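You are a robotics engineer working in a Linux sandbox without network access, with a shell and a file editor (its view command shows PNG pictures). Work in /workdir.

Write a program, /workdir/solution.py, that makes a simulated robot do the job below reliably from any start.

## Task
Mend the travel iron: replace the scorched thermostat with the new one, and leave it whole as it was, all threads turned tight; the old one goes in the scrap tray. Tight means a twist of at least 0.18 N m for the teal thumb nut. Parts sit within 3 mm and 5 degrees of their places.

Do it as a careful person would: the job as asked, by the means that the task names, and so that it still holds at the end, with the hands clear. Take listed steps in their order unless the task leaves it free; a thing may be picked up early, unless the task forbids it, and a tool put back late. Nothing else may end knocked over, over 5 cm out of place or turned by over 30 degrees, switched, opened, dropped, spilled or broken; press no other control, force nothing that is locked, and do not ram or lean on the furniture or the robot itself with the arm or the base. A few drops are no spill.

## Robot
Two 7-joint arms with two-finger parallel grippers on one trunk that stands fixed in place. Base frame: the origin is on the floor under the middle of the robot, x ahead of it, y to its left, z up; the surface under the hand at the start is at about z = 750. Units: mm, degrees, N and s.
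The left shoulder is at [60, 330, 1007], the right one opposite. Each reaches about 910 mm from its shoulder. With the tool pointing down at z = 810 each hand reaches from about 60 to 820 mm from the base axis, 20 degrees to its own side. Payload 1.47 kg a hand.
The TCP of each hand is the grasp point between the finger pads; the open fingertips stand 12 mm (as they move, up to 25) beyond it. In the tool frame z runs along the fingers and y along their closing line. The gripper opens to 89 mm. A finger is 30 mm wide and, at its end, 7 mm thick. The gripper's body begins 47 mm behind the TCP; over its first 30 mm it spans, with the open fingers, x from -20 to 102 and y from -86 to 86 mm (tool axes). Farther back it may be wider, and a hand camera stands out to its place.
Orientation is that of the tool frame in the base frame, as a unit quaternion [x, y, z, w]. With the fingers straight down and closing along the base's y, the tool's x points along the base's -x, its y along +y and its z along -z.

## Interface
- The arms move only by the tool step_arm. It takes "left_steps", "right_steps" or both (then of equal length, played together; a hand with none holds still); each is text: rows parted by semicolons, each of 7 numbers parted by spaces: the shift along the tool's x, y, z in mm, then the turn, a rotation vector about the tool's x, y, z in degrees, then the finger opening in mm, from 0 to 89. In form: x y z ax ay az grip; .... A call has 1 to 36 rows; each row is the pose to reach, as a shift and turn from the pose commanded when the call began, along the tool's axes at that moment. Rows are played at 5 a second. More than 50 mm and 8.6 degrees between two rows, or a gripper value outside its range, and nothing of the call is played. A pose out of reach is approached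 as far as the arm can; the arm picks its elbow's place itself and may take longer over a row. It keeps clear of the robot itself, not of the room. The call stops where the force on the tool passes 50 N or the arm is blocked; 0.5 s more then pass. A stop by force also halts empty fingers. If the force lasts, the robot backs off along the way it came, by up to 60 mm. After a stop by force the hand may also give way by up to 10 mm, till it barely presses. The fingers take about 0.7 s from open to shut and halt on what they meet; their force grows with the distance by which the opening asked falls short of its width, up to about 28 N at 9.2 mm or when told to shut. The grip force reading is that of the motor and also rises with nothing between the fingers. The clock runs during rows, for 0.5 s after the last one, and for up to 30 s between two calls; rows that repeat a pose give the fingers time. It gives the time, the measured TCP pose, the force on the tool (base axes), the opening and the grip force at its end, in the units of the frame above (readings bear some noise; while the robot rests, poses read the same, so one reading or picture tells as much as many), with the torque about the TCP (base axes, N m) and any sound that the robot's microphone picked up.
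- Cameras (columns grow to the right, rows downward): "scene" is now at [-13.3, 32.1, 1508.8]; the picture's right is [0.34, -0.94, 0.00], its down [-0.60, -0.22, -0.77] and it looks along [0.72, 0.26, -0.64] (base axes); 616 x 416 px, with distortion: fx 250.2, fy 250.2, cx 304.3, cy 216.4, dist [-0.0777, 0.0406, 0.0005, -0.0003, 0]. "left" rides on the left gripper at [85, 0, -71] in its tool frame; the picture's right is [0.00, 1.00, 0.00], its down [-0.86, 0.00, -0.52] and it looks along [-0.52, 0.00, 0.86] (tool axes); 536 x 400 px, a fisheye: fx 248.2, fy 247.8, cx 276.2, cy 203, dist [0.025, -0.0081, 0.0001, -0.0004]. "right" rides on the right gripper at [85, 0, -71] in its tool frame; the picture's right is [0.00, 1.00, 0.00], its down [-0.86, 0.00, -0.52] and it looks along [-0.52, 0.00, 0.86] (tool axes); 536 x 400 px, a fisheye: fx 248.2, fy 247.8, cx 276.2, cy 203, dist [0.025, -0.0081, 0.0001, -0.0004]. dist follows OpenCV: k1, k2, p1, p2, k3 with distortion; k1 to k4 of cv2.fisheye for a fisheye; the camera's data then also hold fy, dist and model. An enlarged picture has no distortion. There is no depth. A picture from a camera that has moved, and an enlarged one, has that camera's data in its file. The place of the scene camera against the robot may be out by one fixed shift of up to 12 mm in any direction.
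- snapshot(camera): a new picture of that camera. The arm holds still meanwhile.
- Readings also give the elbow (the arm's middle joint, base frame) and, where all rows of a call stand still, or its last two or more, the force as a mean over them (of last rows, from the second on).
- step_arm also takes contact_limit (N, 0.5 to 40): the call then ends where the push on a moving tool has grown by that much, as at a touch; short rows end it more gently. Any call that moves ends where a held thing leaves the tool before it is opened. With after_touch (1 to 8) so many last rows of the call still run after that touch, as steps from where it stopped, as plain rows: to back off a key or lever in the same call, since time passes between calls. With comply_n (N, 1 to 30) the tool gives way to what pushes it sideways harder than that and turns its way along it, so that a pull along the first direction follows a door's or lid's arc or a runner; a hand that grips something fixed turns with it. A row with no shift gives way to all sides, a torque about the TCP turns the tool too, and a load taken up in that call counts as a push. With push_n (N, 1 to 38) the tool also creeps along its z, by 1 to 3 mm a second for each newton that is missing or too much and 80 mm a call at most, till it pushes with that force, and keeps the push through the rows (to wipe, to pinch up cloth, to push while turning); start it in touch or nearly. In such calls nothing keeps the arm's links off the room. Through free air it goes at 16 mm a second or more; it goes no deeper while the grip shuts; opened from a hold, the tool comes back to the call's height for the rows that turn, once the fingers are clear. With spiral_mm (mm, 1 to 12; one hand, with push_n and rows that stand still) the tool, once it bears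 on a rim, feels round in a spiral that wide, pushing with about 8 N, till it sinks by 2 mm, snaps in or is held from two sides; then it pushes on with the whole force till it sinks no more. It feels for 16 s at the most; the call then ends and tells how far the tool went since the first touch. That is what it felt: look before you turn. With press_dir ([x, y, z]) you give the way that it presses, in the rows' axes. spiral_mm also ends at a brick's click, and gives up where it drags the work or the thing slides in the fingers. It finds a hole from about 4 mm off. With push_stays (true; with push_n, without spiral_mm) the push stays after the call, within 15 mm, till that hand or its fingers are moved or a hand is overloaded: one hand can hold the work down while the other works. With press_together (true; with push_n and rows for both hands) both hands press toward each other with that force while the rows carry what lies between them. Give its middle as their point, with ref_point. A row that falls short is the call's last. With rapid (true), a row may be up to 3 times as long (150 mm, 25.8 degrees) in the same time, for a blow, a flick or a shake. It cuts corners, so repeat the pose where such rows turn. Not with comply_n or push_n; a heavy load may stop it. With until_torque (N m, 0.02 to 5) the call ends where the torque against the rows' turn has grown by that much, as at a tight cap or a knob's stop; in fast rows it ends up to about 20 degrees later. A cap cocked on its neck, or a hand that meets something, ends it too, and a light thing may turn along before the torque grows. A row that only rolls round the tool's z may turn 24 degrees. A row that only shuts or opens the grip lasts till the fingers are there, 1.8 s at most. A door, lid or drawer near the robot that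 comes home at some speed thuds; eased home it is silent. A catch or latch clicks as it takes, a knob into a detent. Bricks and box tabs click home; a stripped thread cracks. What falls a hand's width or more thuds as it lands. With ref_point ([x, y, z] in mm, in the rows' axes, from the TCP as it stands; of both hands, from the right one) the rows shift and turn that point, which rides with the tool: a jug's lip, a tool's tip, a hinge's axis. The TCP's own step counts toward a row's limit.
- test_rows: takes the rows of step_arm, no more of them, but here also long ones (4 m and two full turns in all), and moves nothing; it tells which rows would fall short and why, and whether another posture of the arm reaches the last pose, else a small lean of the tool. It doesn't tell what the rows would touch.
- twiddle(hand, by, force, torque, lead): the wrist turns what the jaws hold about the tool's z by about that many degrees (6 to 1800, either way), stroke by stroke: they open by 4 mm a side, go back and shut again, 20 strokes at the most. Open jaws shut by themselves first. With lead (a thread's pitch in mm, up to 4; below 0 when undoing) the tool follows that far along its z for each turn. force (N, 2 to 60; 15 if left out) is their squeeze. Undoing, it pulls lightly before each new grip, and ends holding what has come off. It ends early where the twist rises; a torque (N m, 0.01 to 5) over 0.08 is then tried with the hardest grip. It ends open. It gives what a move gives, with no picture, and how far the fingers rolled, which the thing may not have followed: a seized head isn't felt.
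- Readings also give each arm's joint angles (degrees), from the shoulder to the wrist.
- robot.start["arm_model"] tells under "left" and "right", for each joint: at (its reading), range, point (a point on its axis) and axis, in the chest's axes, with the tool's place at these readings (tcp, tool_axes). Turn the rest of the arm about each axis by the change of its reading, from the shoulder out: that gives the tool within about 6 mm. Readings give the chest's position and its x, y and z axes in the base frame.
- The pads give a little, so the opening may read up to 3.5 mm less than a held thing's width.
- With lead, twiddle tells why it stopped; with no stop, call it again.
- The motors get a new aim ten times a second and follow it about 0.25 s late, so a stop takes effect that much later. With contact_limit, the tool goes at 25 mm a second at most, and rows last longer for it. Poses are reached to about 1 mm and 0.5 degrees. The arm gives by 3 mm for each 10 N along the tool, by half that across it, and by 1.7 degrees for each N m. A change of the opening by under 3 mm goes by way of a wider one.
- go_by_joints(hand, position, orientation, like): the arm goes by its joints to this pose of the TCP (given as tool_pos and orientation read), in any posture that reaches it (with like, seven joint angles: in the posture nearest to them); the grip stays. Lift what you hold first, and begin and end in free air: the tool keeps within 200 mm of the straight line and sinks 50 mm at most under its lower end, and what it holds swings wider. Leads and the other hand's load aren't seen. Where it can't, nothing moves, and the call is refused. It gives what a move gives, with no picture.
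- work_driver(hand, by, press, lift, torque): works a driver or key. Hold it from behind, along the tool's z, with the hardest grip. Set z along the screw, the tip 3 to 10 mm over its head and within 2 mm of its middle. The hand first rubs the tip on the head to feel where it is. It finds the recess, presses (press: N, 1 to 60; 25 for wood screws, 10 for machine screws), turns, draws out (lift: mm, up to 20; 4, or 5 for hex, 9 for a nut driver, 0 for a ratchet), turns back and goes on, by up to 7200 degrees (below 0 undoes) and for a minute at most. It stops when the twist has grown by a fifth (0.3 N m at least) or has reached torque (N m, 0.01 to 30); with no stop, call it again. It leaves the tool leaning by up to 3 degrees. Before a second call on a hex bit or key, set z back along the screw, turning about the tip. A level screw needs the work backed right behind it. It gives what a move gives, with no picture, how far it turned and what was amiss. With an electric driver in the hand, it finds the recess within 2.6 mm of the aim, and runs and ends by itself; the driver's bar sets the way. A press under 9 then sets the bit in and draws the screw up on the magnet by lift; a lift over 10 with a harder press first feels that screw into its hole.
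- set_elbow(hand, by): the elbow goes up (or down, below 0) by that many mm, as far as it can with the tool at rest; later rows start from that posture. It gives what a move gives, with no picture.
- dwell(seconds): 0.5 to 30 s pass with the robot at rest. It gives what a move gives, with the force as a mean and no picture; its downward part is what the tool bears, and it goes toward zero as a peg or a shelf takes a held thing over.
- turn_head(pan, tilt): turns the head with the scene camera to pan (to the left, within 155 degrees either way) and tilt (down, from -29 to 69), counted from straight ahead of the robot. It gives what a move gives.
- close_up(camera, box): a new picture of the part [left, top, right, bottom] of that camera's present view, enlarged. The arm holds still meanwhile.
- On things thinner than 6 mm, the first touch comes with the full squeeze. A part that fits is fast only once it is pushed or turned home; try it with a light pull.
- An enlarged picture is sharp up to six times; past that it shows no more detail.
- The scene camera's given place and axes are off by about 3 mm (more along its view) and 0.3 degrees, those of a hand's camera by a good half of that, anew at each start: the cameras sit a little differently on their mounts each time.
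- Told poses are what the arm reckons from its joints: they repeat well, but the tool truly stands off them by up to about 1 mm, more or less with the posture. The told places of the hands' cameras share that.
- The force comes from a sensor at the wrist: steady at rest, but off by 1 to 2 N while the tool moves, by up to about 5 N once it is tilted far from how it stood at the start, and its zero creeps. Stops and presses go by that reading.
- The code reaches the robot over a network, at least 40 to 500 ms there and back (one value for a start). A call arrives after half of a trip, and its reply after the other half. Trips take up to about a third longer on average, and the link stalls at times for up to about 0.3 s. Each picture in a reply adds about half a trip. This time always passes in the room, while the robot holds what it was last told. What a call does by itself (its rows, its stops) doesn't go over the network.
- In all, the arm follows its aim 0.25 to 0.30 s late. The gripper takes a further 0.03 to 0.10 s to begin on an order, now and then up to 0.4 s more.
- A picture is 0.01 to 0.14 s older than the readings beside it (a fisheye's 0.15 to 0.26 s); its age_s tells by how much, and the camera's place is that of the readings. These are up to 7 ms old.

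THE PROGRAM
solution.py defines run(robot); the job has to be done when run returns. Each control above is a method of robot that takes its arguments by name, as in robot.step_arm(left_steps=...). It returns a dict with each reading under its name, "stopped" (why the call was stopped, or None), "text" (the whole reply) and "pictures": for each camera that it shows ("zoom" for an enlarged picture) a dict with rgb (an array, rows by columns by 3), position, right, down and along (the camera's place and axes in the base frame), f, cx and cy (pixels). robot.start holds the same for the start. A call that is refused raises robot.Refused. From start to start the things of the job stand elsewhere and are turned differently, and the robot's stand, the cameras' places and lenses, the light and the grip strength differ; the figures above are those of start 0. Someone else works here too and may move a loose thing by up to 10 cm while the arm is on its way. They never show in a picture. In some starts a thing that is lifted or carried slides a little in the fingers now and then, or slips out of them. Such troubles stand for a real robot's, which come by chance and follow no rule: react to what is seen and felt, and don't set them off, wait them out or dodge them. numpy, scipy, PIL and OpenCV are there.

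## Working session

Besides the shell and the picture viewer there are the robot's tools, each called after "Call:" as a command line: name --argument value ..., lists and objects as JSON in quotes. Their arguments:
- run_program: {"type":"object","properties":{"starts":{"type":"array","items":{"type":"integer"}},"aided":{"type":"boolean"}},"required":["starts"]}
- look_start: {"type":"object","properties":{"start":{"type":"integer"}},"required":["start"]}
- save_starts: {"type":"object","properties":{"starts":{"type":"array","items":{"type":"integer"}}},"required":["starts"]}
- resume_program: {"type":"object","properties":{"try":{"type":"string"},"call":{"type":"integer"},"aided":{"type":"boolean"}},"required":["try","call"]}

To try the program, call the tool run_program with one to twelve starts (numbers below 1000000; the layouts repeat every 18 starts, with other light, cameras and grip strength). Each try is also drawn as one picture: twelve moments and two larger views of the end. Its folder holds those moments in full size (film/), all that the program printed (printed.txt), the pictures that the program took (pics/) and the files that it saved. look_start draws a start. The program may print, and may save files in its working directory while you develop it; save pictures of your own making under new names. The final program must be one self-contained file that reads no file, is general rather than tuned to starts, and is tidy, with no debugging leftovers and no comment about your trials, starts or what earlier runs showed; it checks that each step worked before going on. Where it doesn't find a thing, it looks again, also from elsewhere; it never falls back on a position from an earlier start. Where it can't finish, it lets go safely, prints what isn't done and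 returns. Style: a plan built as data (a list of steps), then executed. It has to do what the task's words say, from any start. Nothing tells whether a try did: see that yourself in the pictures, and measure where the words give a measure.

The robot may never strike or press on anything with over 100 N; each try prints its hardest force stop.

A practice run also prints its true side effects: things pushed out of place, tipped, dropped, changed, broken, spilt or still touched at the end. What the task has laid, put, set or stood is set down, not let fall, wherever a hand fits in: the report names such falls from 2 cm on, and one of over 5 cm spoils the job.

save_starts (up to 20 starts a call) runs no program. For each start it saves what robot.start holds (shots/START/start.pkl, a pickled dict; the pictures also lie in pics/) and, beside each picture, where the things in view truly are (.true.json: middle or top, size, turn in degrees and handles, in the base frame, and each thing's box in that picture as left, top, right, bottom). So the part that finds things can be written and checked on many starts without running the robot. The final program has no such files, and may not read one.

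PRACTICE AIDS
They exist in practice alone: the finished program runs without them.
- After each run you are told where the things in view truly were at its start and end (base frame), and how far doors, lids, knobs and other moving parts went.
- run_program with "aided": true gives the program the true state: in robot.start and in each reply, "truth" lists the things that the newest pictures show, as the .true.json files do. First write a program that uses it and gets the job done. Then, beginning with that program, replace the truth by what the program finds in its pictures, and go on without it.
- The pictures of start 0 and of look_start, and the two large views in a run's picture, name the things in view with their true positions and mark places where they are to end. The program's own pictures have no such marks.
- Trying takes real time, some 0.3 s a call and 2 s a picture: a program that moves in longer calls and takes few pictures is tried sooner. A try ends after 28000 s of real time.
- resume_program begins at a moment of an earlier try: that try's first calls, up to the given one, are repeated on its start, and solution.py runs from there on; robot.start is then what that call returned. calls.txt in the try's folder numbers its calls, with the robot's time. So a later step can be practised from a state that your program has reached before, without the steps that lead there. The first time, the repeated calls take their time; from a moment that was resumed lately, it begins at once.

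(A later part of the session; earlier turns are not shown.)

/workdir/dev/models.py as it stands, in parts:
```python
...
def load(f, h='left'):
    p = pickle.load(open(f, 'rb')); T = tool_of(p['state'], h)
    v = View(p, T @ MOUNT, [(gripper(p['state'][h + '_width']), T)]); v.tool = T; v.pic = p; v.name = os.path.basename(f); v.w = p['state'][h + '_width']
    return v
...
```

```bash
cd /workdir && cat dev/base.py dev/models.py dev/shapefit.py
```

```text
import numpy as np, cv2, pickle
from scipy.spatial.transform import Rotation as Rot, Slerp
from PIL import Image

def down(yaw=0.0, tilt=0.0, roll=0.0):
    """Tool pointing down, turned by yaw about base z; tilt>0 leans fingers away (toward tool -x)."""
    R0 = np.diag([-1.0, 1.0, -1.0])
    return Rot.from_euler('z', yaw, degrees=True).as_matrix() @ R0 @ Rot.from_euler('y', -tilt, degrees=True).as_matrix() @ Rot.from_euler('x', roll, degrees=True).as_matrix()

class Bot:
    def __init__(s, robot):
        s.r = robot; s.last = robot.start; s.n = 0
        s.grip = {h: min(89.0, robot.start[h + '_width']) for h in ('left', 'right')}
        for h in s.grip:
            if robot.start[h + '_grasp_force'] > 8: s.grip[h] = 0.0
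    def note(s, rep):
        if 'left_tool_pos' in rep: s.last = rep
        return rep
    def pose(s, h):
        return np.array(s.last[h + '_tool_pos'], float), Rot.from_quat(s.last[h + '_orientation']).as_matrix()
    def show(s, h, tag=''):
        L = s.last
        extra = [l for l in L['text'].split('\n') if not l.startswith(('left_', 'right_', 'chest', 'head', 'clock'))]
        print(tag, 't', L['clock'], 'p', L[h + '_tool_pos'], 'q', L[h + '_orientation'], 'F', L[h + '_wrist_force'], 'M', L[h + '_moment'], 'w', L[h + '_width'], 'g', L[h + '_grasp_force'], 'J', L[h + '_joint angles'], 'stop', (L['stopped'] or '')[:70], [e for e in extra if not e.startswith(('left j','right j','stopped'))])
    def rows(s, h, p, R, g, mm, deg):
        p0, R0 = s.pose(h)
        d = R0.T @ (np.asarray(p, float) - p0)
        M = R0.T @ R
        ax = np.cross([0, 0, 1], M[:, 2]); sw = ax / (np.linalg.norm(ax) + 1e-12) * np.degrees(np.arctan2(np.linalg.norm(ax), M[2, 2]))
        T = Rot.from_rotvec(sw, degrees=True).as_matrix().T @ M
        tw = np.degrees(np.arctan2(T[1, 0], T[0, 0]))
        j7 = s.last[h + '_joint angles'][6]; sg = -1 if h == 'left' else 1
        if abs(j7 + sg * tw) > 200: tw -= 360 * np.sign(tw)
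        n = int(max(1, np.ceil(np.linalg.norm(d) / mm), np.ceil(np.hypot(np.linalg.norm(sw), tw) / deg)))
        out = []
        for k in range(1, n + 1):
            rv = (Rot.from_rotvec(sw * k / n, degrees=True) * Rot.from_rotvec([0, 0, tw * k / n], degrees=True)).as_rotvec(degrees=True)
            out.append(list(d * k / n) + list(rv) + [g])
        return out
    def play(s, h, rows, **kw):
        txt = '; '.join(' '.join('%.3f' % v for v in r) for r in rows)
        return s.note(s.r.step_arm(**{h + '_steps': txt}, **kw))
    def move(s, h, p=None, R=None, g=None, mm=35, deg=8, hold=0, **kw):
        p0, R0 = s.pose(h)
        p = p0 if p is None else p; R = R0 if R is None else R
        if g is not None: s.grip[h] = g
        while True:
            rows = s.rows(h, p, R, s.grip[h], mm, deg)
            m = 20 if np.linalg.norm(rows[0][3:6]) > 4.5 else 36
            rows += [rows[-1]] * hold
            rep = s.play(h, rows[:m], **kw)
            if 'out of reach' in rep['text']:
                s.show(h, 'REACH'); return rep
            if len(rows) <= m or rep['stopped']: return rep
    def setgrip(s, h, g, n=1):
        s.grip[h] = g
        return s.play(h, [[0] * 6 + [g]] * n)
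    def keep(s, name, pic):
        pic = dict(pic); pic['state'] = {k: v for k, v in s.last.items() if k not in ('pictures', 'text', 'arm_model')}
        pickle.dump(pic, open(name + '.pkl', 'wb')); Image.fromarray(pic['rgb']).save(name + '.png')
        return pic
    def snap(s, cam, name):
        rep = s.r.snapshot(camera=cam); p = dict(rep['pictures'][cam]); p['truth'] = rep.get('truth')
        return s.keep(name, p)
    def zoom(s, cam, box, name):
        rep = s.r.close_up(camera=cam, box=[int(round(v)) for v in box]); p = dict(rep['pictures']['zoom']); p['truth'] = rep.get('truth')
        return s.keep(name, p)
    def zoom_at(s, cam, pic, P, half, name):
        u, v = project(pic, P)
        H, W = pic['rgb'].shape[:2]
        return s.zoom(cam, [max(0, u - half), max(0, v - half * .75), min(W, u + half), min(H, v + half * .75)], name)

def project(pic, P):
    P = np.asarray(P, float)
    d = P - pic['position']
    x, y, z = d @ pic['right'], d @ pic['down'], d @ pic['along']
    k = pic.get('dist'); m = pic.get('model')
    if m == 'fisheye':
        r = np.hypot(x, y) + 1e-9; th = np.arctan2(r, z)
        td = th * (1 + k[0] * th**2 + k[1] * th**4 + k[2] * th**6 + k[3] * th**8)
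        a, b = td * x / r, td * y / r
    else:
        a, b = x / z, y / z
        if m == 'radial':
            r2 = a * a + b * b; q = 1 + k[0] * r2 + k[1] * r2**2 + k[4] * r2**3
            a, b = a * q + 2 * k[2] * a * b + k[3] * (r2 + 2 * a * a), b * q + k[2] * (r2 + 2 * b * b) + 2 * k[3] * a * b
    return np.stack([pic['f'] * a + pic['cx'], pic.get('fy', pic['f']) * b + pic['cy']], -1)

def tr(p, *names):
    for t in p.get('truth') or []:
        if any(n in t['name'] for n in names): print('   TRUE', [v for k, v in t.items() if k != 'box'])

CAM = np.array([85., 0, -71]); ALONG = np.array([-.515, 0, .857])
def view(b, h, P, yaw, tilt, dist, size, name, off=12):
    """camera looks at P, which shows off degrees above the optical axis"""
    R = down(yaw, tilt); a = np.radians(31 - off)
    d = np.array([-np.sin(a), 0, np.cos(a)])
    b.move(h, np.asarray(P, float) - R @ (CAM + d * dist), R, hold=1)
    return shot(b, h, P, size, name)

def shot(b, h, P, size, name):
    p, R = b.pose(h)
    c = dict(position=p + R @ CAM, right=R[:, 1], down=R @ [-.857, 0, -.515], along=R @ ALONG, f=248.2, cx=276.2, cy=203, model='fisheye', dist=[.025, -.008, 0, 0], rgb=np.zeros((400, 536, 3)))
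    half = 248 * np.arctan(size / 2 / np.linalg.norm(c['position'] - P))
    u, v = project(c, P)
    return b.zoom(h, [max(0, u - half), max(0, v - half), min(536, u + half), min(400, v + half)], name)
# parametric models for shape fitting (dev)
exec(open('/workdir/src/a_geom.py').read()); exec(open('/workdir/src/c_vision.py').read())
import pickle, json, os, glob
from PIL import Image
np.set_printoptions(precision=2, suppress=True, linewidth=200)
MOUNT = shift(85, 0, -71) @ turn(y=-31.1) @ turn(z=90)
def tool_of(st, h):
    T = shift(*st[h + '_tool_pos']); T[:3, :3] = Rotation.from_quat(st[h + '_orientation']).as_matrix(); return T
def told(p):
    T = shift(*p['position']); T[:3, :3] = np.c_[p['right'], p['down'], p['along']]; return T
def tip(w): return np.sqrt(55 ** 2 - (w / 2 - 9) ** 2) - 30.3
def gripper(w):
    t = tip(w); S = [block([-20, 102], [-86, 86], [-77, -47])[:] * 1]
    S = [block([-20, 34], [-50, 50], [-90, -44])]
    for s in (1, -1):
        S.append(block([-15, 15], [s * w / 2, s * (w / 2 + 12)], [t - 50, t]))
        S.append(np.r_[block([-20, 20], [s * (w / 2 + 3), s * (w / 2 + 20)], [t - 32]), block([-20, 20], [s * 8, s * 70], [-50])])
    return Shape(S, spacing=50)
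def load(f, h='left'):
    p = pickle.load(open(f, 'rb')); T = tool_of(p['state'], h)
    v = View(p, T @ MOUNT, [(gripper(p['state'][h + '_width']), T)]); v.tool = T; v.pic = p; v.name = os.path.basename(f); v.w = p['state'][h + '_width']
    return v
def draw(v, items, k=1):
    im = cv2.resize(v.rgb, None, fx=k, fy=k, interpolation=cv2.INTER_CUBIC)
    for shape, pose in items:
        i, at, n = v.contour(shape, inv(v.camera) @ pose)
        for a in at:
            u = np.round((a + .5) * k - .5).astype(int); im[u[1], u[0]] = (255, 0, 0); im[u[1], u[0]+1] = (255, 255, 0)
    return im[::-1, ::-1]
def mont(ims, cols, f='/tmp/m.png'):
    ims = list(ims); h = max(i.shape[0] for i in ims); w = max(i.shape[1] for i in ims)
    M = np.zeros((h * -(-len(ims) // cols), w * cols, 3), np.uint8)
    for k, i in enumerate(ims): M[k // cols * h:k // cols * h + i.shape[0], k % cols * w:k % cols * w + i.shape[1]] = i
    Image.fromarray(M).save(f)
def ground(v, uv, z):
    uv = 535 - np.array(uv, float)
    d = v.camera[:3, :3] @ np.r_[(uv - v.centre) / v.f, 1]; c = v.camera[:3, 3]
    return c + d * (z - c[2]) / d[2]
def plane(v, uv, ax, val):
    uv = 535 - np.array(uv, float)
    d = v.camera[:3, :3] @ np.r_[(uv - v.centre) / v.f, 1]; c = v.camera[:3, 3]
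    return c + d * (val - c[ax]) / d[ax]
exec(open('/workdir/dev/models.py').read())
def verts(sm): return np.vstack(list(sm[0]) + list(sm[1]))
def bary(shape, V, idx):
    P, T = shape.points[idx], shape.tangents[idx]
    D = V[None] - P[:, None]; s = (D * T[:, None]).sum(2); off = norm(D - s[..., None] * T[:, None])
    on = off < 1e-4
    ia = np.where(on & (s < 0), s, -1e9).argmax(1); ib = np.where(on & (s > 0), s, 1e9).argmin(1)
    r = np.arange(len(P)); sa, sb = s[r, ia], s[r, ib]
    return ia, ib, (-sa / (sb - sa))[:, None]
def shapefit(models, groups, mount, msig, vsig=0.25, widths=(2, 1.5, 1, .8, .6, .5, .5, .4)):
    """models: name->(fn,p,sig); groups: list of dict(items=[(name,rel)], pose, sig, views)"""
    sl = {}; x0 = [np.array(mount, float)]; sg = [np.array(msig, float)]; n = 6
    for k, (fn, p, s) in models.items():
        sl[k] = slice(n, n + len(p)); n += len(p); x0.append(np.array(p, float)); sg.append(np.broadcast_to(s, len(p)))
    cams = {None: slice(0, 6)}
    for g in groups:
        if g.get('cam') not in cams:
            cams[g['cam']] = slice(n, n + 6); n += 6; x0.append(np.zeros(6)); sg.append(np.array(msig, float))
        g['ms'] = cams[g.get('cam')]
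        g['sl'] = slice(n, n + 6); n += 6; x0.append(np.zeros(6)); sg.append(np.array(g['sig'], float))
        g['vs'] = []
        for v in g['views']:
            g['vs'].append(slice(n, n + 3)); n += 3; x0.append(np.zeros(3)); sg.append(np.full(3, g.get('vsig', vsig)))
    x0 = np.concatenate(x0); sg = np.maximum(np.concatenate(sg), 1e-4); x = x0.copy()
    for width in widths:
        A = np.diag(sg ** -2.); b = (x0 - x) / sg ** 2
        SM = {k: fn(x[sl[k]]) for k, (fn, _, _) in models.items()}; S = {k: Shape(*SM[k], spacing=1.5) for k in SM}; V = {k: verts(SM[k]) for k in SM}
        dV = {k: [(verts(fn(x[sl[k]] + .01 * e)) - V[k]) for e in np.eye(len(p))] for k, (fn, p, _) in models.items()}
        for g in groups:
            g['q'] = []
            for v, vs in zip(g['views'], g['vs']):
                def seen_of(x, rel): return inv(shift(*x[vs]) @ v.tool @ mounted(x[g['ms']])) @ g['pose'] @ nudge(x[g['sl']]) @ rel
                v.camera = shift(*x[vs]) @ v.tool @ mounted(x[g['ms']]); keep = list(v.blockers)
                for name, rel in g['items']:
                    v.blockers = keep + [(S[n2], g['pose'] @ nudge(x[g['sl']]) @ r2) for n2, r2 in g['items'] if n2 != name]
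                    sh = S[name]; seen = seen_of(x, rel); idx, at, nr = v.contour(sh, seen)
                    if len(idx) < 5: continue
                    sc = v.f / np.median(apply(seen, sh.points[idx])[:, 2])
                    off, cl = v.edges(at, nr, max(width * sc, 1.5))
                    J = np.zeros((len(idx), n))
                    for s_ in (g['ms'], g['sl'], vs):
                        for j in range(s_.start, s_.stop):
                            y = x.copy(); y[j] += .01; J[:, j] = ((v.pixels(seen_of(y, rel), sh.points[idx]) - at) * nr).sum(1) / .01
                    ia, ib, t = bary(sh, V[name], idx)
                    for j, d in enumerate(dV[name]):
                        J[:, sl[name].start + j] = ((v.pixels(seen, sh.points[idx] + d[ia] * (1 - t) + d[ib] * t) - at) * nr).sum(1) / .01
                    w = sh.weights[idx] * cl / (1 + (off / max(.8 * width * sc, 1.2)) ** 2) ** 2 / max(.3 * sc, .8) ** 2
                    A += J.T @ (J * w[:, None]); b += J.T @ (off * w)
                    g['q'].append(round(float(np.average(np.minimum(2 * cl, 1) * (abs(off) < max(.6 * sc, 1.3)), weights=sh.weights[idx])), 2))
                v.blockers = keep
        x = x + np.linalg.solve(A, b)
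    global CAMS; CAMS = {c: x[s_] for c, s_ in cams.items()}
    for c, s_ in cams.items(): print('mount', c, x[s_], '+-', np.sqrt(np.diag(np.linalg.inv(A)))[s_])
    for k in models: print(k, x[sl[k]].round(2).tolist())
    for g in groups:
        g['fit'] = g['pose'] @ nudge(x[g['sl']])
        if not g.get('quiet'): print([i[0] for i in g['items']], g['fit'][:3, 3], x[g['sl']][3:], g['q'], 'view rms', np.sqrt(np.mean([x[s] ** 2 for s in g['vs']])).round(2))
    return x[:6], {k: x[sl[k]] for k in models}, S
def mounted(m): return shift(*m[:3]) @ about([85, 0, -71], turn(*m[3:])) @ MOUNT

def plate(p):
    a, b, h, sx, sy, sr, b1x, b1y, b2x, b2y, b3x, b3y, br, bh, cx = p
    S = [level(oblong(a, b, cx, corner=1.5), 0, h)]
    M = []
    for s in (1, -1):
        for x, y in ((b1x, b1y), (b2x, b2y), (b3x, b3y)): S.append(level(oval(br, x=x, y=s * y, sides=16), h, bh))
        for t in (1, -1): M.append(level(oval(sr, x=cx + t * sx, y=s * sy, sides=12), h + .5))
    return S, M
XS = [-60, -35, -10, 15, 40, 62]
def skirt(p):
    lo = boat([p[0], p[0] + 1.5] + XS + [p[1] - 3, p[1]], [p[2] - 1.5, *p[2:10], 1])
    hi = boat([p[10], p[10] + 1.5] + XS + [p[11] - 3, p[11]], [p[12] - 1.5, *p[12:20], .7])
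    h1, h2, h3, r1, r2, px, ins = p[20:]
    top = (hi + (10, 0)) * (1 - ins / 80, 1 - ins / 27) - (10, 0)
    return [np.r_[level(lo, 0, h1), level(hi, h2)], np.r_[level(hi, h2, h3 - ins), level(top, h3)]], [level(oval(r, x=x, sides=16), h3) for r, x in ((r1, 30), (r2, -22), (r1, px))]
def sole(p):
    lo = boat([p[0], p[0] + 1.5] + XS + [p[1] - 3, p[1]], [p[2] - 1.5, *p[2:10], 1])
    hi = boat([p[10], p[10] + 2.5] + XS + [p[11] - 3, p[11]], [p[12] - 2.5, *p[12:20], 1])
    h1, h2, h3, a, b, px, ph = p[20:]
    return [level(lo, 8, h1), level(hi, h1, h2), level(oblong(a, b, -22), h2, h3), np.r_[level(oval(3, x=30, sides=12), h2, 117.5), level(oval(2, x=30, sides=12), 119)], np.r_[level(oval(3, x=px, sides=12), h2, ph - 3), level(oval(1.5, x=px, sides=12), ph)]], []
def tank(p):
    r, t, w0, w1, w2, w3, w4, h, ins, hr, ins2 = p
    xs = np.array([r, r + 1, r + 3, 0, 15, 30, t - 2.5, t]); ws = np.array([w0 - 2.5, w0 - .7, w0, w1, w2, w3, w4, .8])
    o = boat(xs, ws); top = boat(xs + np.array([1, 1, .5, 0, 0, 0, -1, -1]) * ins, ws - ins * np.array([.5, 1, 1, 1, 1, 1, .6, .2]))
    return [np.r_[level(o, 0, h - ins2), level(top, h)]], [level(oval(hr, sides=16), h)]
def handle(p):
    fa, fb, fx, fa2, fb2, fx2, ra, rb, rx, ra2, rb2, rx2, rz, ra3, rb3, rx3, rz3, bw, z0, z1, bc, s0, s1, sw, sz, hr, pw, fz, fi = p
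    front = np.r_[level(oval(fa, fb, fx, power=pw), 32), level(oval(fa2, fb2, fx2, power=pw), fz), level(oval(fa2 - fi, fb2 - fi, fx2, power=pw), 60)]
    rear = np.r_[level(oval(ra, rb, rx, power=pw), 0), level(oval(ra2, rb2, rx2, power=pw), rz), level(oval(ra3, rb3, rx3, power=pw), rz3)]
    bar = np.roll(level(oblong(bw, (z1 - z0) / 2, 0, (z0 + z1) / 2, corner=bc), -98, -6), 1, axis=1)
    return [front, rear, bar], [level(oval(hr, sides=16), 60), level(oblong((s1 - s0) / 2, sw, (s0 + s1) / 2), max(sz, z1 + .01))]
def wheel(p): return [level(oval(p[0], sides=32), 0, p[1])], [level(oval(p[2], sides=16), p[1])]
def nut(p): return [np.r_[level(oval(p[0]), 0, p[1] - p[2]), level(oval(p[0] - p[2]), p[1])]], []
def thermo(p):
    a, b, h, r, top, px, pa, pb = p
    return [np.r_[level(oblong(a, b, corner=1.2), 0.5, h - .7), level(oblong(a - .7, b - .7), 0, h)], np.r_[level(oval(r, sides=12), h, top - 3), level(oval(r - 1.4, sides=12), top)]], [level(oblong(pa, pb, s * px), h + .3) for s in (1, -1)]
MODELS = dict(
    plate=(plate, [120, 68, 8, 108, 57, 3.3, 49, 31.5, -52, 53, -98, 20, 5.5, 13, 2], [1.5]*2+[.3]+[1.5]*12),
    skirt=(skirt, [-89, 88, 41.5, 44.5, 45, 41, 35, 25, 15, 4, -87, 80, 25, 27, 27, 25, 21, 15, 9, 2.5, 13, 23, 35.3, 3.7, 4.3, -72, .8], 1.5),
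    sole=(sole, [-90, 90, 42.5, 45.5, 46, 42, 36, 26, 16, 4, -81, 73, 34, 37, 37, 34, 28, 19, 9, 3.5, 12.5, 20, 25, 21, 15, -72, 58], 1.),
    tank=(tank, [-25, 47, 21.5, 17, 13, 8, 3, 32, 1.2, 3.6, 1.2], 1),
    handle=(handle, [18, 16, 0, 17, 16, 0, 14, 15, -101, 14, 16, -101, 52, 10, 14, -101, 60, 12.5, 42, 59, 5, -84, -26, 7, 60, 3.6, 2.5, 56, 2], 2),
    wheel=(wheel, [16.6, 14, 3.5], .5), nut=(nut, [13.3, 18, .7], .5), thermo=(thermo, [17, 11, 21, 3, 39.5, 11, 3, 8], 1))
def at(x, y, z, yaw=90): return shift(x, y, z) @ turn(z=yaw)
I4 = np.eye(4)
if __name__ == '__main__':
    R5, R6 = '/workdir/runs/005_start0/', '/workdir/runs/006_start0/'
    L = lambda *pats: [load(f) for p in pats for f in sorted(glob.glob(p + '.pkl'))]
    flat = [2, 2, .3, .1, .1, 2]
    G = [dict(items=[('plate', I4), ('sole', I4)], pose=at(643, 151, 750), sig=flat, views=L(R6 + 'iron_bare?', R6 + 'pocket?')),
         dict(items=[('skirt', I4)], pose=at(664, 436, 750), sig=flat, views=L(R6 + 'skirt?', R6 + 'put_skirt')),
         dict(items=[('tank', I4)], pose=at(494.5, 411.5, 750), sig=flat, views=L(R6 + 'tank?', R5 + 'put_tank')),
         dict(items=[('handle', I4)], pose=at(533.5, 583, 767) @ turn(y=17) @ shift(49, 0, -30), sig=[2, 2, 2, .1, 1, 2], views=L(R6 + 'handle?', R5 + 'put_handle')),
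         dict(items=[('wheel', I4)], pose=at(494.3, 291.5, 750), sig=flat, views=L(R6 + 'wheel?', R5 + 'put_wheel')),
         dict(items=[('nut', I4)], pose=at(493.5, 191.5, 750), sig=flat, views=L(R6 + 'nut?', R5 + 'put_nut')),
         dict(items=[('thermo', I4)], pose=at(494, 81, 750, 89), sig=flat, views=L(R6 + 'scorched?', R6 + 'put_scorched'))]
    m, P, S = shapefit(MODELS, G, np.zeros(6), [1.5] * 3 + [.5] * 3, widths=(3, 2.5, 2, 1.5, 1, .8, .6, .5, .5, .4))
    pickle.dump((m, P, [g['fit'] for g in G]), open('/workdir/dev/fit0.pkl', 'wb'))
    mont([draw(g['views'][k], [(S[n], g['fit'] @ r) for n, r in g['items']]) for g, k in [(G[0], 2), (G[1], 0), (G[2], 2), (G[3], 0), (G[3], 3), (G[6], 2)]], 3)
```

```bash
cd /workdir && cat dev/fit3.py dev/fit2.py dev/mont.py; cat dev/e6.py dev/e7.py
```

```text
__name__ = 'x'
exec(open('/workdir/dev/shapefit.py').read())
m0, P, F = pickle.load(open('/workdir/dev/fit1.pkl', 'rb'))
def finger(p):
    a, t0, t1, z0, pa, py, pz, ba, bt, bz = p
    pad = level(oblong(pa, 15, 0, pz - 15, corner=2), py, t0)[:, [0, 2, 1]]
    return [block([-a, a], [t0, t1], [-30, z0]), pad, block([-ba, ba], [t1, bt], [-30, bz])], []
def whole(p):
    S, M = [], []
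    for fn, k, T in ((skirt, 'skirt', shift(0, 0, 13)), (wheel, 'wheel', shift(-22, 0, 48)), (tank, 'tank', shift(30, 0, 48)), (handle, 'handle', shift(30, 0, 48)), (nut, 'nut', shift(30, 0, 108))):
        s, m = fn(P[k]); S += [apply(T, x) for x in s]; M += [apply(T, x) for x in m]
    return S + sole(P['sole'])[0][:1], M
def tray(p):
    a, b, c, a0, b0, h, wall = p
    return [np.r_[level(oblong(a0, b0, corner=c), 0), level(oblong(a, b, corner=c), h - 2, h)]], [level(oblong(a - wall, b - wall, corner=c - wall), h)]
M = dict(tray=(tray, [55, 40, 10, 51, 36, 25, 3], [1, 1, 3, 3, 3, .2, 1]), finger=(finger, [15.8, 1.8, 7, -.3, 15.5, 0, -.5, 15, 12, -17], [.3, .5, .5, .3, .1, .3, .1, .1, 1, 2]), plate=(plate, P['plate'] - np.eye(15)[14], [1] * 2 + [.02] + [1] * 12), whole=(whole, [0], 1))
G = []
for st, X, Y in ((1, 743, 202), (13, 693, 52), (17, 543, 102), (5, 593, 202), (9, 693, 102), (6, 643, 102)):
    D = '/workdir/runs/007_start%d/' % st
    for h in ('left', 'right'):
        for g in (89, 50, 20):
            v = load(D + 'fing_%s%d.pkl' % (h, g), h); r = shift(0, v.w / 2, tip(v.w))
            v.blockers = [(Shape([block([-16, 16], [-70, 70], [-50, tip(v.w) - 26])], spacing=50), v.tool)]
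            G.append(dict(items=[('finger', r), ('finger', turn(z=180) @ r)], pose=v.tool, sig=[0] * 6, vsig=0, views=[v], cam=(st, h), quiet=1))
    if os.path.exists(D + 'right_tray.pkl'):
        v = load(D + 'right_tray.pkl', 'right'); t = [t for t in v.pic['truth'] if t['name'] == 'scrap tray'][0]
        G.append(dict(items=[('tray', I4)], pose=at(*t.get('top', t.get('centre'))[:2], 750, t['yaw']), sig=[1, 1, .3, .05, .05, .5], views=[v], cam=(st, 'right')))
    G.append(dict(items=[('plate', I4), ('whole', I4)], pose=at(X, Y, 750.1), sig=[2, 2, .3, .05, .05, .2], views=[load(D + 'iron%s.pkl' % k) for k in (0, 90, '90b', 180, 270)], cam=(st, 'left')))
m, P2, S = shapefit(M, G, np.zeros(6), [1.5, 1, 2.5] + [.3] * 3, vsig=.35, widths=(3, 2.5, 2, 1.5, 1.2, 1, .8, .6, .5, .5, .4))
pickle.dump((CAMS, P2), open('/workdir/dev/fit2.pkl', 'wb'))
print([g['q'][0] for g in G if g.get('quiet')])
T=[g for g in G if g['items'][0][0]=='tray']; Fg=[g for g in G if g.get('quiet')]
mont([draw(g['views'][0], [(S[n], g['fit'] @ r) for n, r in g['items']], z)[a] for g, z, a in [(Fg[18], 2, np.s_[250:786, :536]), (Fg[20], 2, np.s_[250:786, 268:804]), (T[0], 1, np.s_[:])]], 3)
__name__ = 'x'
exec(open('/workdir/dev/shapefit.py').read())
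m0, P, F = pickle.load(open('/workdir/dev/fit0.pkl', 'rb'))
M = {k: [fn, np.array(P[k]), np.array(np.broadcast_to(s, len(p)), float)] for k, (fn, p, s) in MODELS.items()}
def fix(k, i, v, s=0.001): M[k][1][i] = v; M[k][2][i] = s
M['skirt'][1][10:20] += [-1, 1.5, 2, 2, 2, 2, 2, 2, 1.5, .5]; fix('skirt', 22, 35.3, .1); fix('skirt', 26, 1.0, .1)
fix('thermo', 5, 11, .3); fix('thermo', 6, 3, .3)
fix('handle', 19, 59.9); fix('handle', 24, 61, .5); fix('handle', 16, 60, .05)
fix('plate', 2, 7.7, .02); fix('sole', 21, 20, .02); fix('sole', 22, 25, .1); fix('sole', 23, 21, .1); fix('sole', 24, 15, .1); fix('sole', 25, -72)
R5, R6 = '/workdir/runs/005_start0/', '/workdir/runs/006_start0/'
L = lambda *pats: [load(f) for p in pats for f in sorted(glob.glob(p + '.pkl'))]
flat = [2, 2, .2, .03, .03, 2]
def fl(T): return at(*T[:2, 3], 750, heading(T[:3, 0]))
G = [dict(items=[('plate', I4), ('sole', I4)], pose=fl(F[0]), sig=flat, views=L(R6 + 'iron_bare?', R6 + 'pocket?')),
     dict(items=[('skirt', I4)], pose=fl(F[1]), sig=flat, views=L(R6 + 'skirt?', R6 + 'put_skirt')),
     dict(items=[('tank', I4)], pose=fl(F[2]), sig=flat, views=L(R6 + 'tank?', R5 + 'put_tank')),
     dict(items=[('handle', I4)], pose=F[3], sig=[2, 2, 2, .1, 1, 2], views=L(R6 + 'handle?', R5 + 'put_handle')),
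     dict(items=[('wheel', I4)], pose=fl(F[4]), sig=flat, views=L(R6 + 'wheel?', R5 + 'put_wheel')),
     dict(items=[('nut', I4)], pose=fl(F[5]), sig=flat, views=L(R6 + 'nut?', R5 + 'put_nut')),
     dict(items=[('thermo', I4)], pose=fl(F[6]), sig=flat, views=L(R6 + 'scorched?', R6 + 'put_scorched')),
     dict(items=[('plate', I4), ('skirt', shift(z=13))], pose=fl(F[0]), sig=flat, views=L(R5 + 'iron_skirt?'))]
m, P, S = shapefit(M, G, np.zeros(6), [1.5] * 3 + [.5] * 3, vsig=.4, widths=(1.5, 1.2, 1, .8, .6, .5, .5, .4))
pickle.dump((m, P, [g['fit'] for g in G]), open('/workdir/dev/fit1.pkl', 'wb'))
vs = [load('/workdir/runs/007_start5/fing_left%d.pkl' % g) for g in (89, 50, 20)]
ims = [((v.rgb / 255.) ** .5 * 255).astype(np.uint8)[::-1, ::-1] for v in vs]
mont([draw(g['views'][k], [(S[n], g['fit'] @ r) for n, r in g['items']]) for g, k in [(G[7], 2), (G[1], 2), (G[3], 2)]] + ims, 3)
import sys
from PIL import Image, ImageDraw
out=sys.argv[1]; cols=int(sys.argv[2]); fs=sys.argv[3:]
ims=[]
for f in fs:
    r=f.endswith(':r'); f=f[:-2] if r else f
    im=Image.open(f).convert('RGB')
    if r: im=im.rotate(180)
    ImageDraw.Draw(im).text((3,3),f.split('/')[-1],fill=(255,255,0))
    ims.append(im)
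w=max(i.width for i in ims);h=max(i.height for i in ims)
M=Image.new('RGB',(w*cols,h*((len(ims)+cols-1)//cols)))
for k,i in enumerate(ims): M.paste(i,(k%cols*w,k//cols*h))
M.save(out)

def run(robot):
    b = Bot(robot); L = 'left'
    X, Y = 693, 52
    def sh(h, t=''): print(t, b.last['clock'], b.last[h + '_tool_pos'], b.last[h + '_joint angles'], b.last[h + '_elbow'])
    b.move('right', [320, -460, 1090]); b.move('left', [320, 480, 1090])
    for h, s in (('left', 1), ('right', -1)):
        R = down(90 * s)
        b.move(h, [540, 330 * s, 980], R); sh(h)
        try:
            r = b.note(robot.go_by_joints(hand=h, position=[560, 330 * s, 980], orientation=list(Rot.from_matrix(R).as_quat()), like=[0, 15, 0, 110, 0, 55, -82])); sh(h, 'joints')
        except robot.Refused as e: print('refused', e)
        for p in ([X, Y + 30, 925], [X, Y - 22, 925], [X, Y - 22, 935], [743, 180, 925], [560, 330, 925], [400, 200, 925], [X, Y - 22, 925], [390, 400, 925], [390, 400, 800], [390, 400, 925], [543, 30, 925], [500, 620, 925], [X, Y - 22, 925], [320, 480, 1090]):
            if h == 'right' and p[1] < 100: p = [p[0], 110, 925]
            b.move(h, np.array(p) * [1, s, 1], R); sh(h, p)

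def run(robot):
    b = Bot(robot); h = L = 'left'
    R = down(90)
    b.move(h, [540, 330, 980], R)
    b.note(robot.go_by_joints(hand=h, position=[560, 330, 980], orientation=list(Rot.from_matrix(R).as_quat()), like=[0, 15, 0, 110, 0, 55, -82]))
    cmd = np.array([560, 330, 980.])
    def err(t):
        p, Rm = b.pose(h); print(t, (p - cmd).round(1), Rot.from_matrix(Rm @ R.T).as_rotvec(degrees=True).round(2), b.last['left_wrist_force'], end=' | ')
    def go(p, mm=35, **kw):
        nonlocal cmd
        d = R.T @ (np.array(p, float) - cmd); n = max(1, int(np.ceil(np.linalg.norm(d) / mm)))
        b.play(h, [list(d * k / n) + [0, 0, 0, 30] for k in range(1, n + 1)], **kw); cmd = np.array(p, float)
    err('start')
    for p in ([640, 180, 930], [500, 450, 900], [700, 300, 900], [500, 400, 800]):
        go(p); print(); err(p)
        for k in range(2): go(p); err('again')
        go(cmd + [.5, 0, 0]); err('+.5x'); go(cmd + [0, .5, 0]); err('+.5y'); go(cmd + [0, 0, -10], mm=2, contact_limit=3); err('down')
    for mm, lim in ((1, 2), (3, 2), (5, 3), (2, 8)):
        print(); go(cmd - [0, 0, 25], mm=mm, contact_limit=lim); print(b.last['stopped'], b.last['left_tool_pos']); cmd[2] = b.pose(h)[0][2]; err('touch')
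        go(cmd); err('again')
        go(cmd + [0, 0, 15]); err('up'); go(cmd); err('again')
```

```bash
cd /workdir && ls runs/005_start0 runs/006_start0 runs/007_start17 | grep -v '\.pkl' | tr '\n' ' '; python dev/mont.py /tmp/m.png 4 runs/007_start17/iron90.png:r runs/005_start0/hand_handle.png:r runs/005_start0/hand_tank.png:r runs/005_start0/hand_wheel.png:r runs/006_start0/hand_skirt.png:r runs/006_start0/hand_scorched.png:r runs/006_start0/iron_bare2.png:r runs/006_start0/handle0.png:r; python -c "
from PIL import Image
im=Image.open('/tmp/m.png'); im.resize((im.width*3//4, im.height*3//4)).save('/tmp/m.png')"
```

```text
runs/005_start0: calls.txt film film.png hand_handle.png hand_nut.png hand_tank.png hand_wheel.png iron_skirt0.png iron_skirt1.png iron_skirt2.png iron_skirt3.png iron_skirt4.png pics printed.txt put_handle.png put_nut.png put_tank.png put_wheel.png seat_handle.png seat_tank.png seat_wheel.png solution.py  runs/006_start0: calls.txt film film.png hand_scorched.png hand_skirt.png handle0.png handle1.png handle2.png handle3.png handle4.png iron_bare0.png iron_bare1.png iron_bare2.png iron_bare3.png iron_old0.png iron_old1.png iron_old2.png iron_old3.png iron_oldz0.png iron_oldz1.png iron_oldz2.png iron_oldz3.png nut0.png nut1.png nut2.png nut3.png nut4.png pics pocket0.png pocket1.png pocket2.png pocket3.png printed.txt put_scorched.png put_skirt.png scorched0.png scorched1.png scorched2.png scorched3.png scorched4.png seat_scorched.png seat_skirt.png skirt0.png skirt1.png skirt2.png skirt3.png skirt4.png solution.py stud0.png stud1.png stud2.png stud3.png tank0.png tank1.png tank2.png tank3.png tank4.png wheel0.png wheel1.png wheel2.png wheel3.png wheel4.png  runs/007_start17: calls.txt film film.png fing_left20.png fing_left50.png fing_left89.png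 fing_right20.png fing_right50.png fing_right89.png iron0.png iron180.png iron270.png iron90.png iron90b.png pics printed.txt right_thermostat.png right_tray.png scene.png scene_iron.png scene_thermostat.png scene_tray.png scene_wide.png solution.py 
```

View /tmp/m.png

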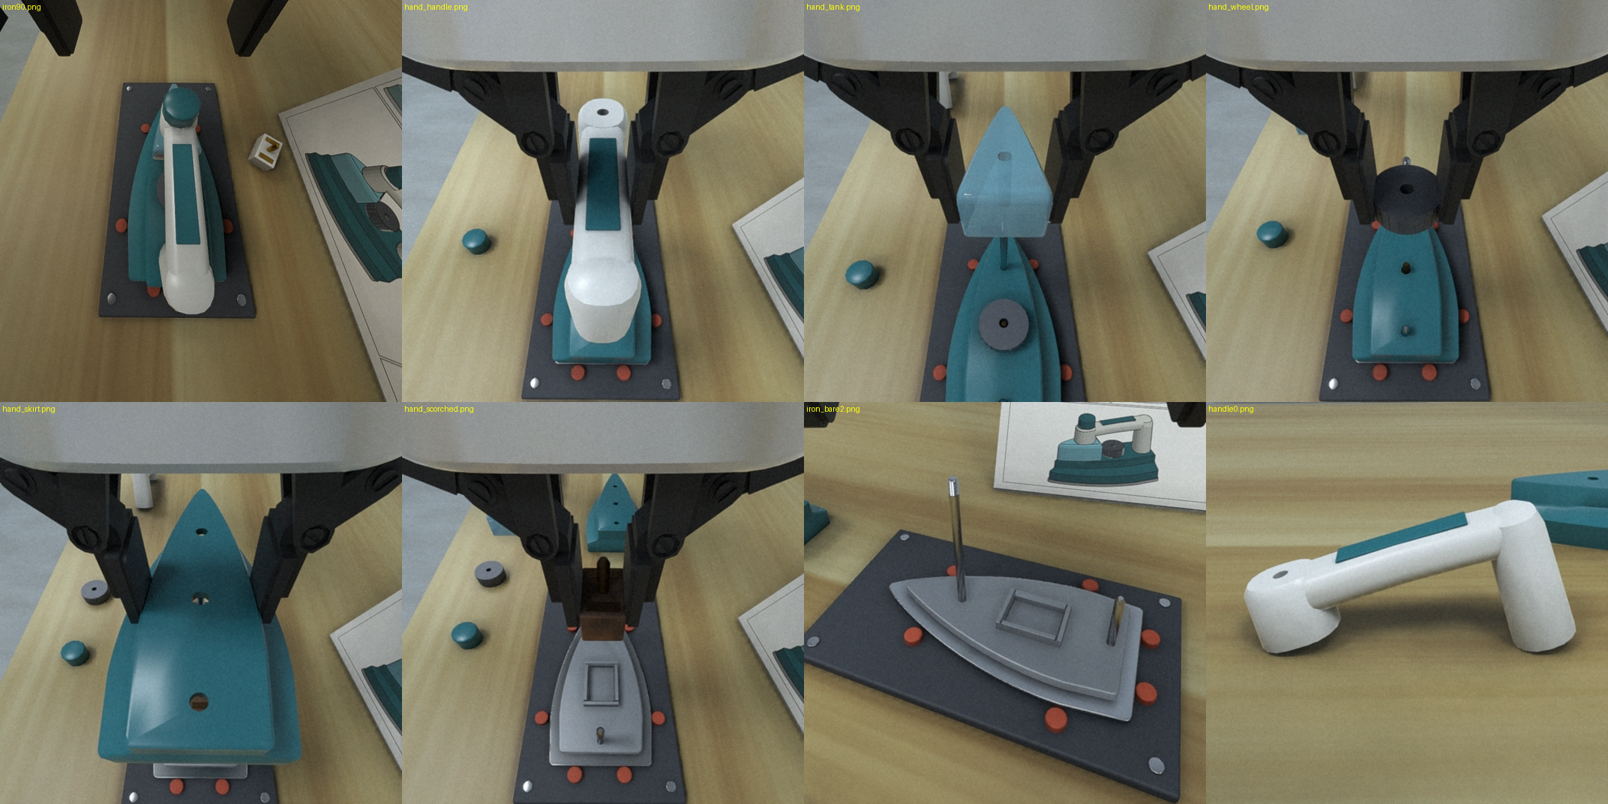

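```bash
cd /workdir && python dev/mont.py /tmp/m.png 3 runs/007_start{1,13,17}/scene.png runs/007_start{1,13,17}/scene_wide.png runs/007_start{5,9,6}/scene_wide.png; python - <<'E'
import json,glob,numpy as np
for s in range(18):
    f=glob.glob(f'shots/{s}/pics/*scene.true.json')[0]; J=json.load(open(f))
    T=J if isinstance(J,list) else J.get('things',J)
    d={t['name']:t for t in T}
    if s==0: print([ (t['name'],{k:v for k,v in t.items() if k not in('name','box')}) for t in T])
    def g(n):
        for k in d:
            if n in k:
                t=d[k]; p=t.get('top',t.get('centre')); return (p[0],p[1],t.get('yaw'))
    print(s,'iron',g('soleplate'),'new',g('new'),'tray',g('tray'),'leaf',g('leaf'))
E
cat dev/e5.py
```

```text
[('new thermostat', {'centre': [461.0, -129.0, 770.0], 'size': [34.0, 22.0, 40.0], 'yaw': 174.0, 'tilt': 0, 'foot_top_z': [750.0, 789.0]}), ('teal iron skirt', {'centre': [643.0, 152.0, 780.0], 'size': [177.0, 90.0, 35.0], 'yaw': -90.0, 'tilt': 0, 'foot_top_z': [763.0, 798.0]}), ('grey heat wheel', {'centre': [643.0, 130.0, 805.0], 'size': [34.0, 33.0, 14.0], 'yaw': -90.0, 'tilt': 0, 'foot_top_z': [798.0, 812.0]}), ('blue water tank', {'centre': [643.0, 193.0, 814.0], 'size': [73.0, 43.0, 32.0], 'yaw': -90.0, 'tilt': 0, 'foot_top_z': [798.0, 830.0]}), ('white iron handle', {'centre': [643.0, 133.0, 828.0], 'size': [134.0, 32.0, 60.0], 'yaw': -90.0, 'tilt': 0, 'foot_top_z': [798.0, 858.0]}), ('teal thumb nut', {'centre': [643.0, 182.0, 867.0], 'size': [27.0, 27.0, 18.0], 'yaw': -90.0, 'tilt': 0, 'foot_top_z': [858.0, 876.0]}), ('scrap tray', {'top': [562.0, -122.0, 754.0], 'size': [104.0, 74.0], 'yaw': -2.0}), ('scrap tray', {'centre': [562.0, -122.0, 762.0], 'size': [110.0, 80.0, 25.0], 'yaw': -2.0, 'tilt': 0, 'foot_top_z': [750.0, 775.0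]}), ('iron soleplate', {'centre': [643.0, 152.0, 813.0], 'size': [180.0, 92.0, 111.0], 'yaw': -90.0, 'tilt': 0, 'foot_top_z': [758.0, 869.0]})]
0 iron (643.0, 152.0, -90.0) new (461.0, -129.0, 174.0) tray (562.0, -122.0, -2.0) leaf None
1 iron None new (583.0, 71.0, 122.0) tray (768.0, -19.0, 123.0) leaf None
2 iron None new (591.0, -13.0, 118.0) tray (714.0, 13.0, -158.0) leaf None
3 iron None new (657.0, -37.0, 79.0) tray (763.0, -100.0, -90.0) leaf None
4 iron None new (698.0, -103.0, -28.0) tray (586.0, -123.0, -120.0) leaf None
5 iron (593.0, 202.0, -90.0) new (426.0, 11.0, 41.0) tray (529.0, -90.0, 99.0) leaf None
6 iron (643.0, 102.0, -90.0) new (624.0, -52.0, 168.0) tray (650.0, -153.0, 93.0) leaf None
7 iron (593.0, 202.0, -90.0) new (618.0, 34.0, -56.0) tray (713.0, -50.0, -90.0) leaf None
8 iron None new (665.0, -35.0, 41.0) tray (813.0, -100.0, -90.0) leaf None
9 iron None new (552.0, -85.0, 171.0) tray (813.0, -150.0, -90.0) leaf None
10 iron (543.0, 52.0, -90.0) new (435.0, -146.0, -148.0) tray (484.0, -244.0, -93.0) leaf None
11 iron None new (520.0, 47.0, -131.0) tray (661.0, -16.0, -9.0) leaf None
12 iron None new (655.0, -86.0, 107.0) tray (578.0, -189.0, -129.0) leaf None
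13 iron (693.0, 52.0, -90.0) new (518.0, -227.0, 135.0) tray (559.0, -22.0, 50.0) leaf None
14 iron (543.0, 202.0, -90.0) new (516.0, -154.0, 113.0) tray (663.0, -50.0, -90.0) leaf None
15 iron (543.0, 52.0, -90.0) new (543.0, -115.0, -48.0) tray (663.0, -200.0, -90.0) leaf None
16 iron (693.0, 102.0, -90.0) new (667.0, -65.0, 113.0) tray (536.0, -33.0, -16.0) leaf None
17 iron (543.0, 102.0, -90.0) new (655.0, 124.0, 55.0) tray (430.0, -183.0, 139.0) leaf None

def run(robot):
    b = Bot(robot); L = 'left'
    T = {t['name']: t for t in robot.start['truth'] if 'centre' in t}
    X, Y = T['teal iron skirt']['centre'][:2]
    b.move('right', [320, -460, 1090]); b.move('left', [320, 480, 1090])
    b.note(robot.turn_head(pan=5, tilt=50))
    s = b.snap('scene', 'scene')
    T.update({t['name']: t for t in s['truth'] if 'centre' in t})
    uv = project(s, [[x, y, 750] for x in (330, 950) for y in (-400, 650)])
    b.zoom('scene', np.clip(np.r_[uv.min(0), uv.max(0)], 0, [616, 416] * 2), 'scene_wide')
    b.zoom_at('scene', s, [X, Y, 790], s['f'] * .2, 'scene_iron')
    for n in ('new thermostat', 'scrap tray'):
        if n in T: b.zoom_at('scene', s, T[n]['centre'], s['f'] * .2, 'scene_' + n.split()[1])
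    for h, y in ((L, Y + 300), ('right', Y - 450)):
        b.move(h, [X - 170, y, 960], down())
        for g in (89, 50, 20):
            b.setgrip(h, g); b.zoom(h, [116, 150, 436, 370], 'fing_%s%d' % (h, g))
        b.setgrip(h, 89)
    for n in ('new thermostat', 'scrap tray'):
        if n in T:
            P = T[n]['centre']; az = np.degrees(np.arctan2(P[1] + 330, P[0] - 60))
            view(b, 'right', P, min(az, 30), 10, 300, 170, 'right_' + n.split()[1])
    b.move('right', [320, -460, 1090], down())
    view(b, L, [X, Y, 800], 0, 0, 290, 280, 'iron0'); b.show(L)
    b.move(L, [X - 20, Y + 50, 930], down(90)); b.show(L)
    shot(b, L, [X, Y - 10, 800], 300, 'iron90')
    b.move(L, [X, Y + 30, 920], down(90)); b.show(L)
    shot(b, L, [X, Y - 10, 800], 300, 'iron90b')
    r = robot.test_rows(left_steps='44 0 0 0 0 0 89; 52 0 0 0 0 0 89; 52 0 -10 0 0 0 89; 52 0 -20 0 0 0 89; 52 0 -40 0 0 0 89; 52 0 -60 0 0 0 89')
    print({k: v for k, v in r.items() if k != 'truth'})
    b.move(L, [X, Y - 22, 920], down(90), mm=15); b.show(L)
    b.move(L, [X - 20, Y + 10, 920], down(180)); b.show(L)
    shot(b, L, [X, Y, 800], 300, 'iron180')
    b.move(L, [X - 20, Y - 10, 920], down(270)); b.show(L)
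    shot(b, L, [X, Y + 10, 800], 300, 'iron270')
```

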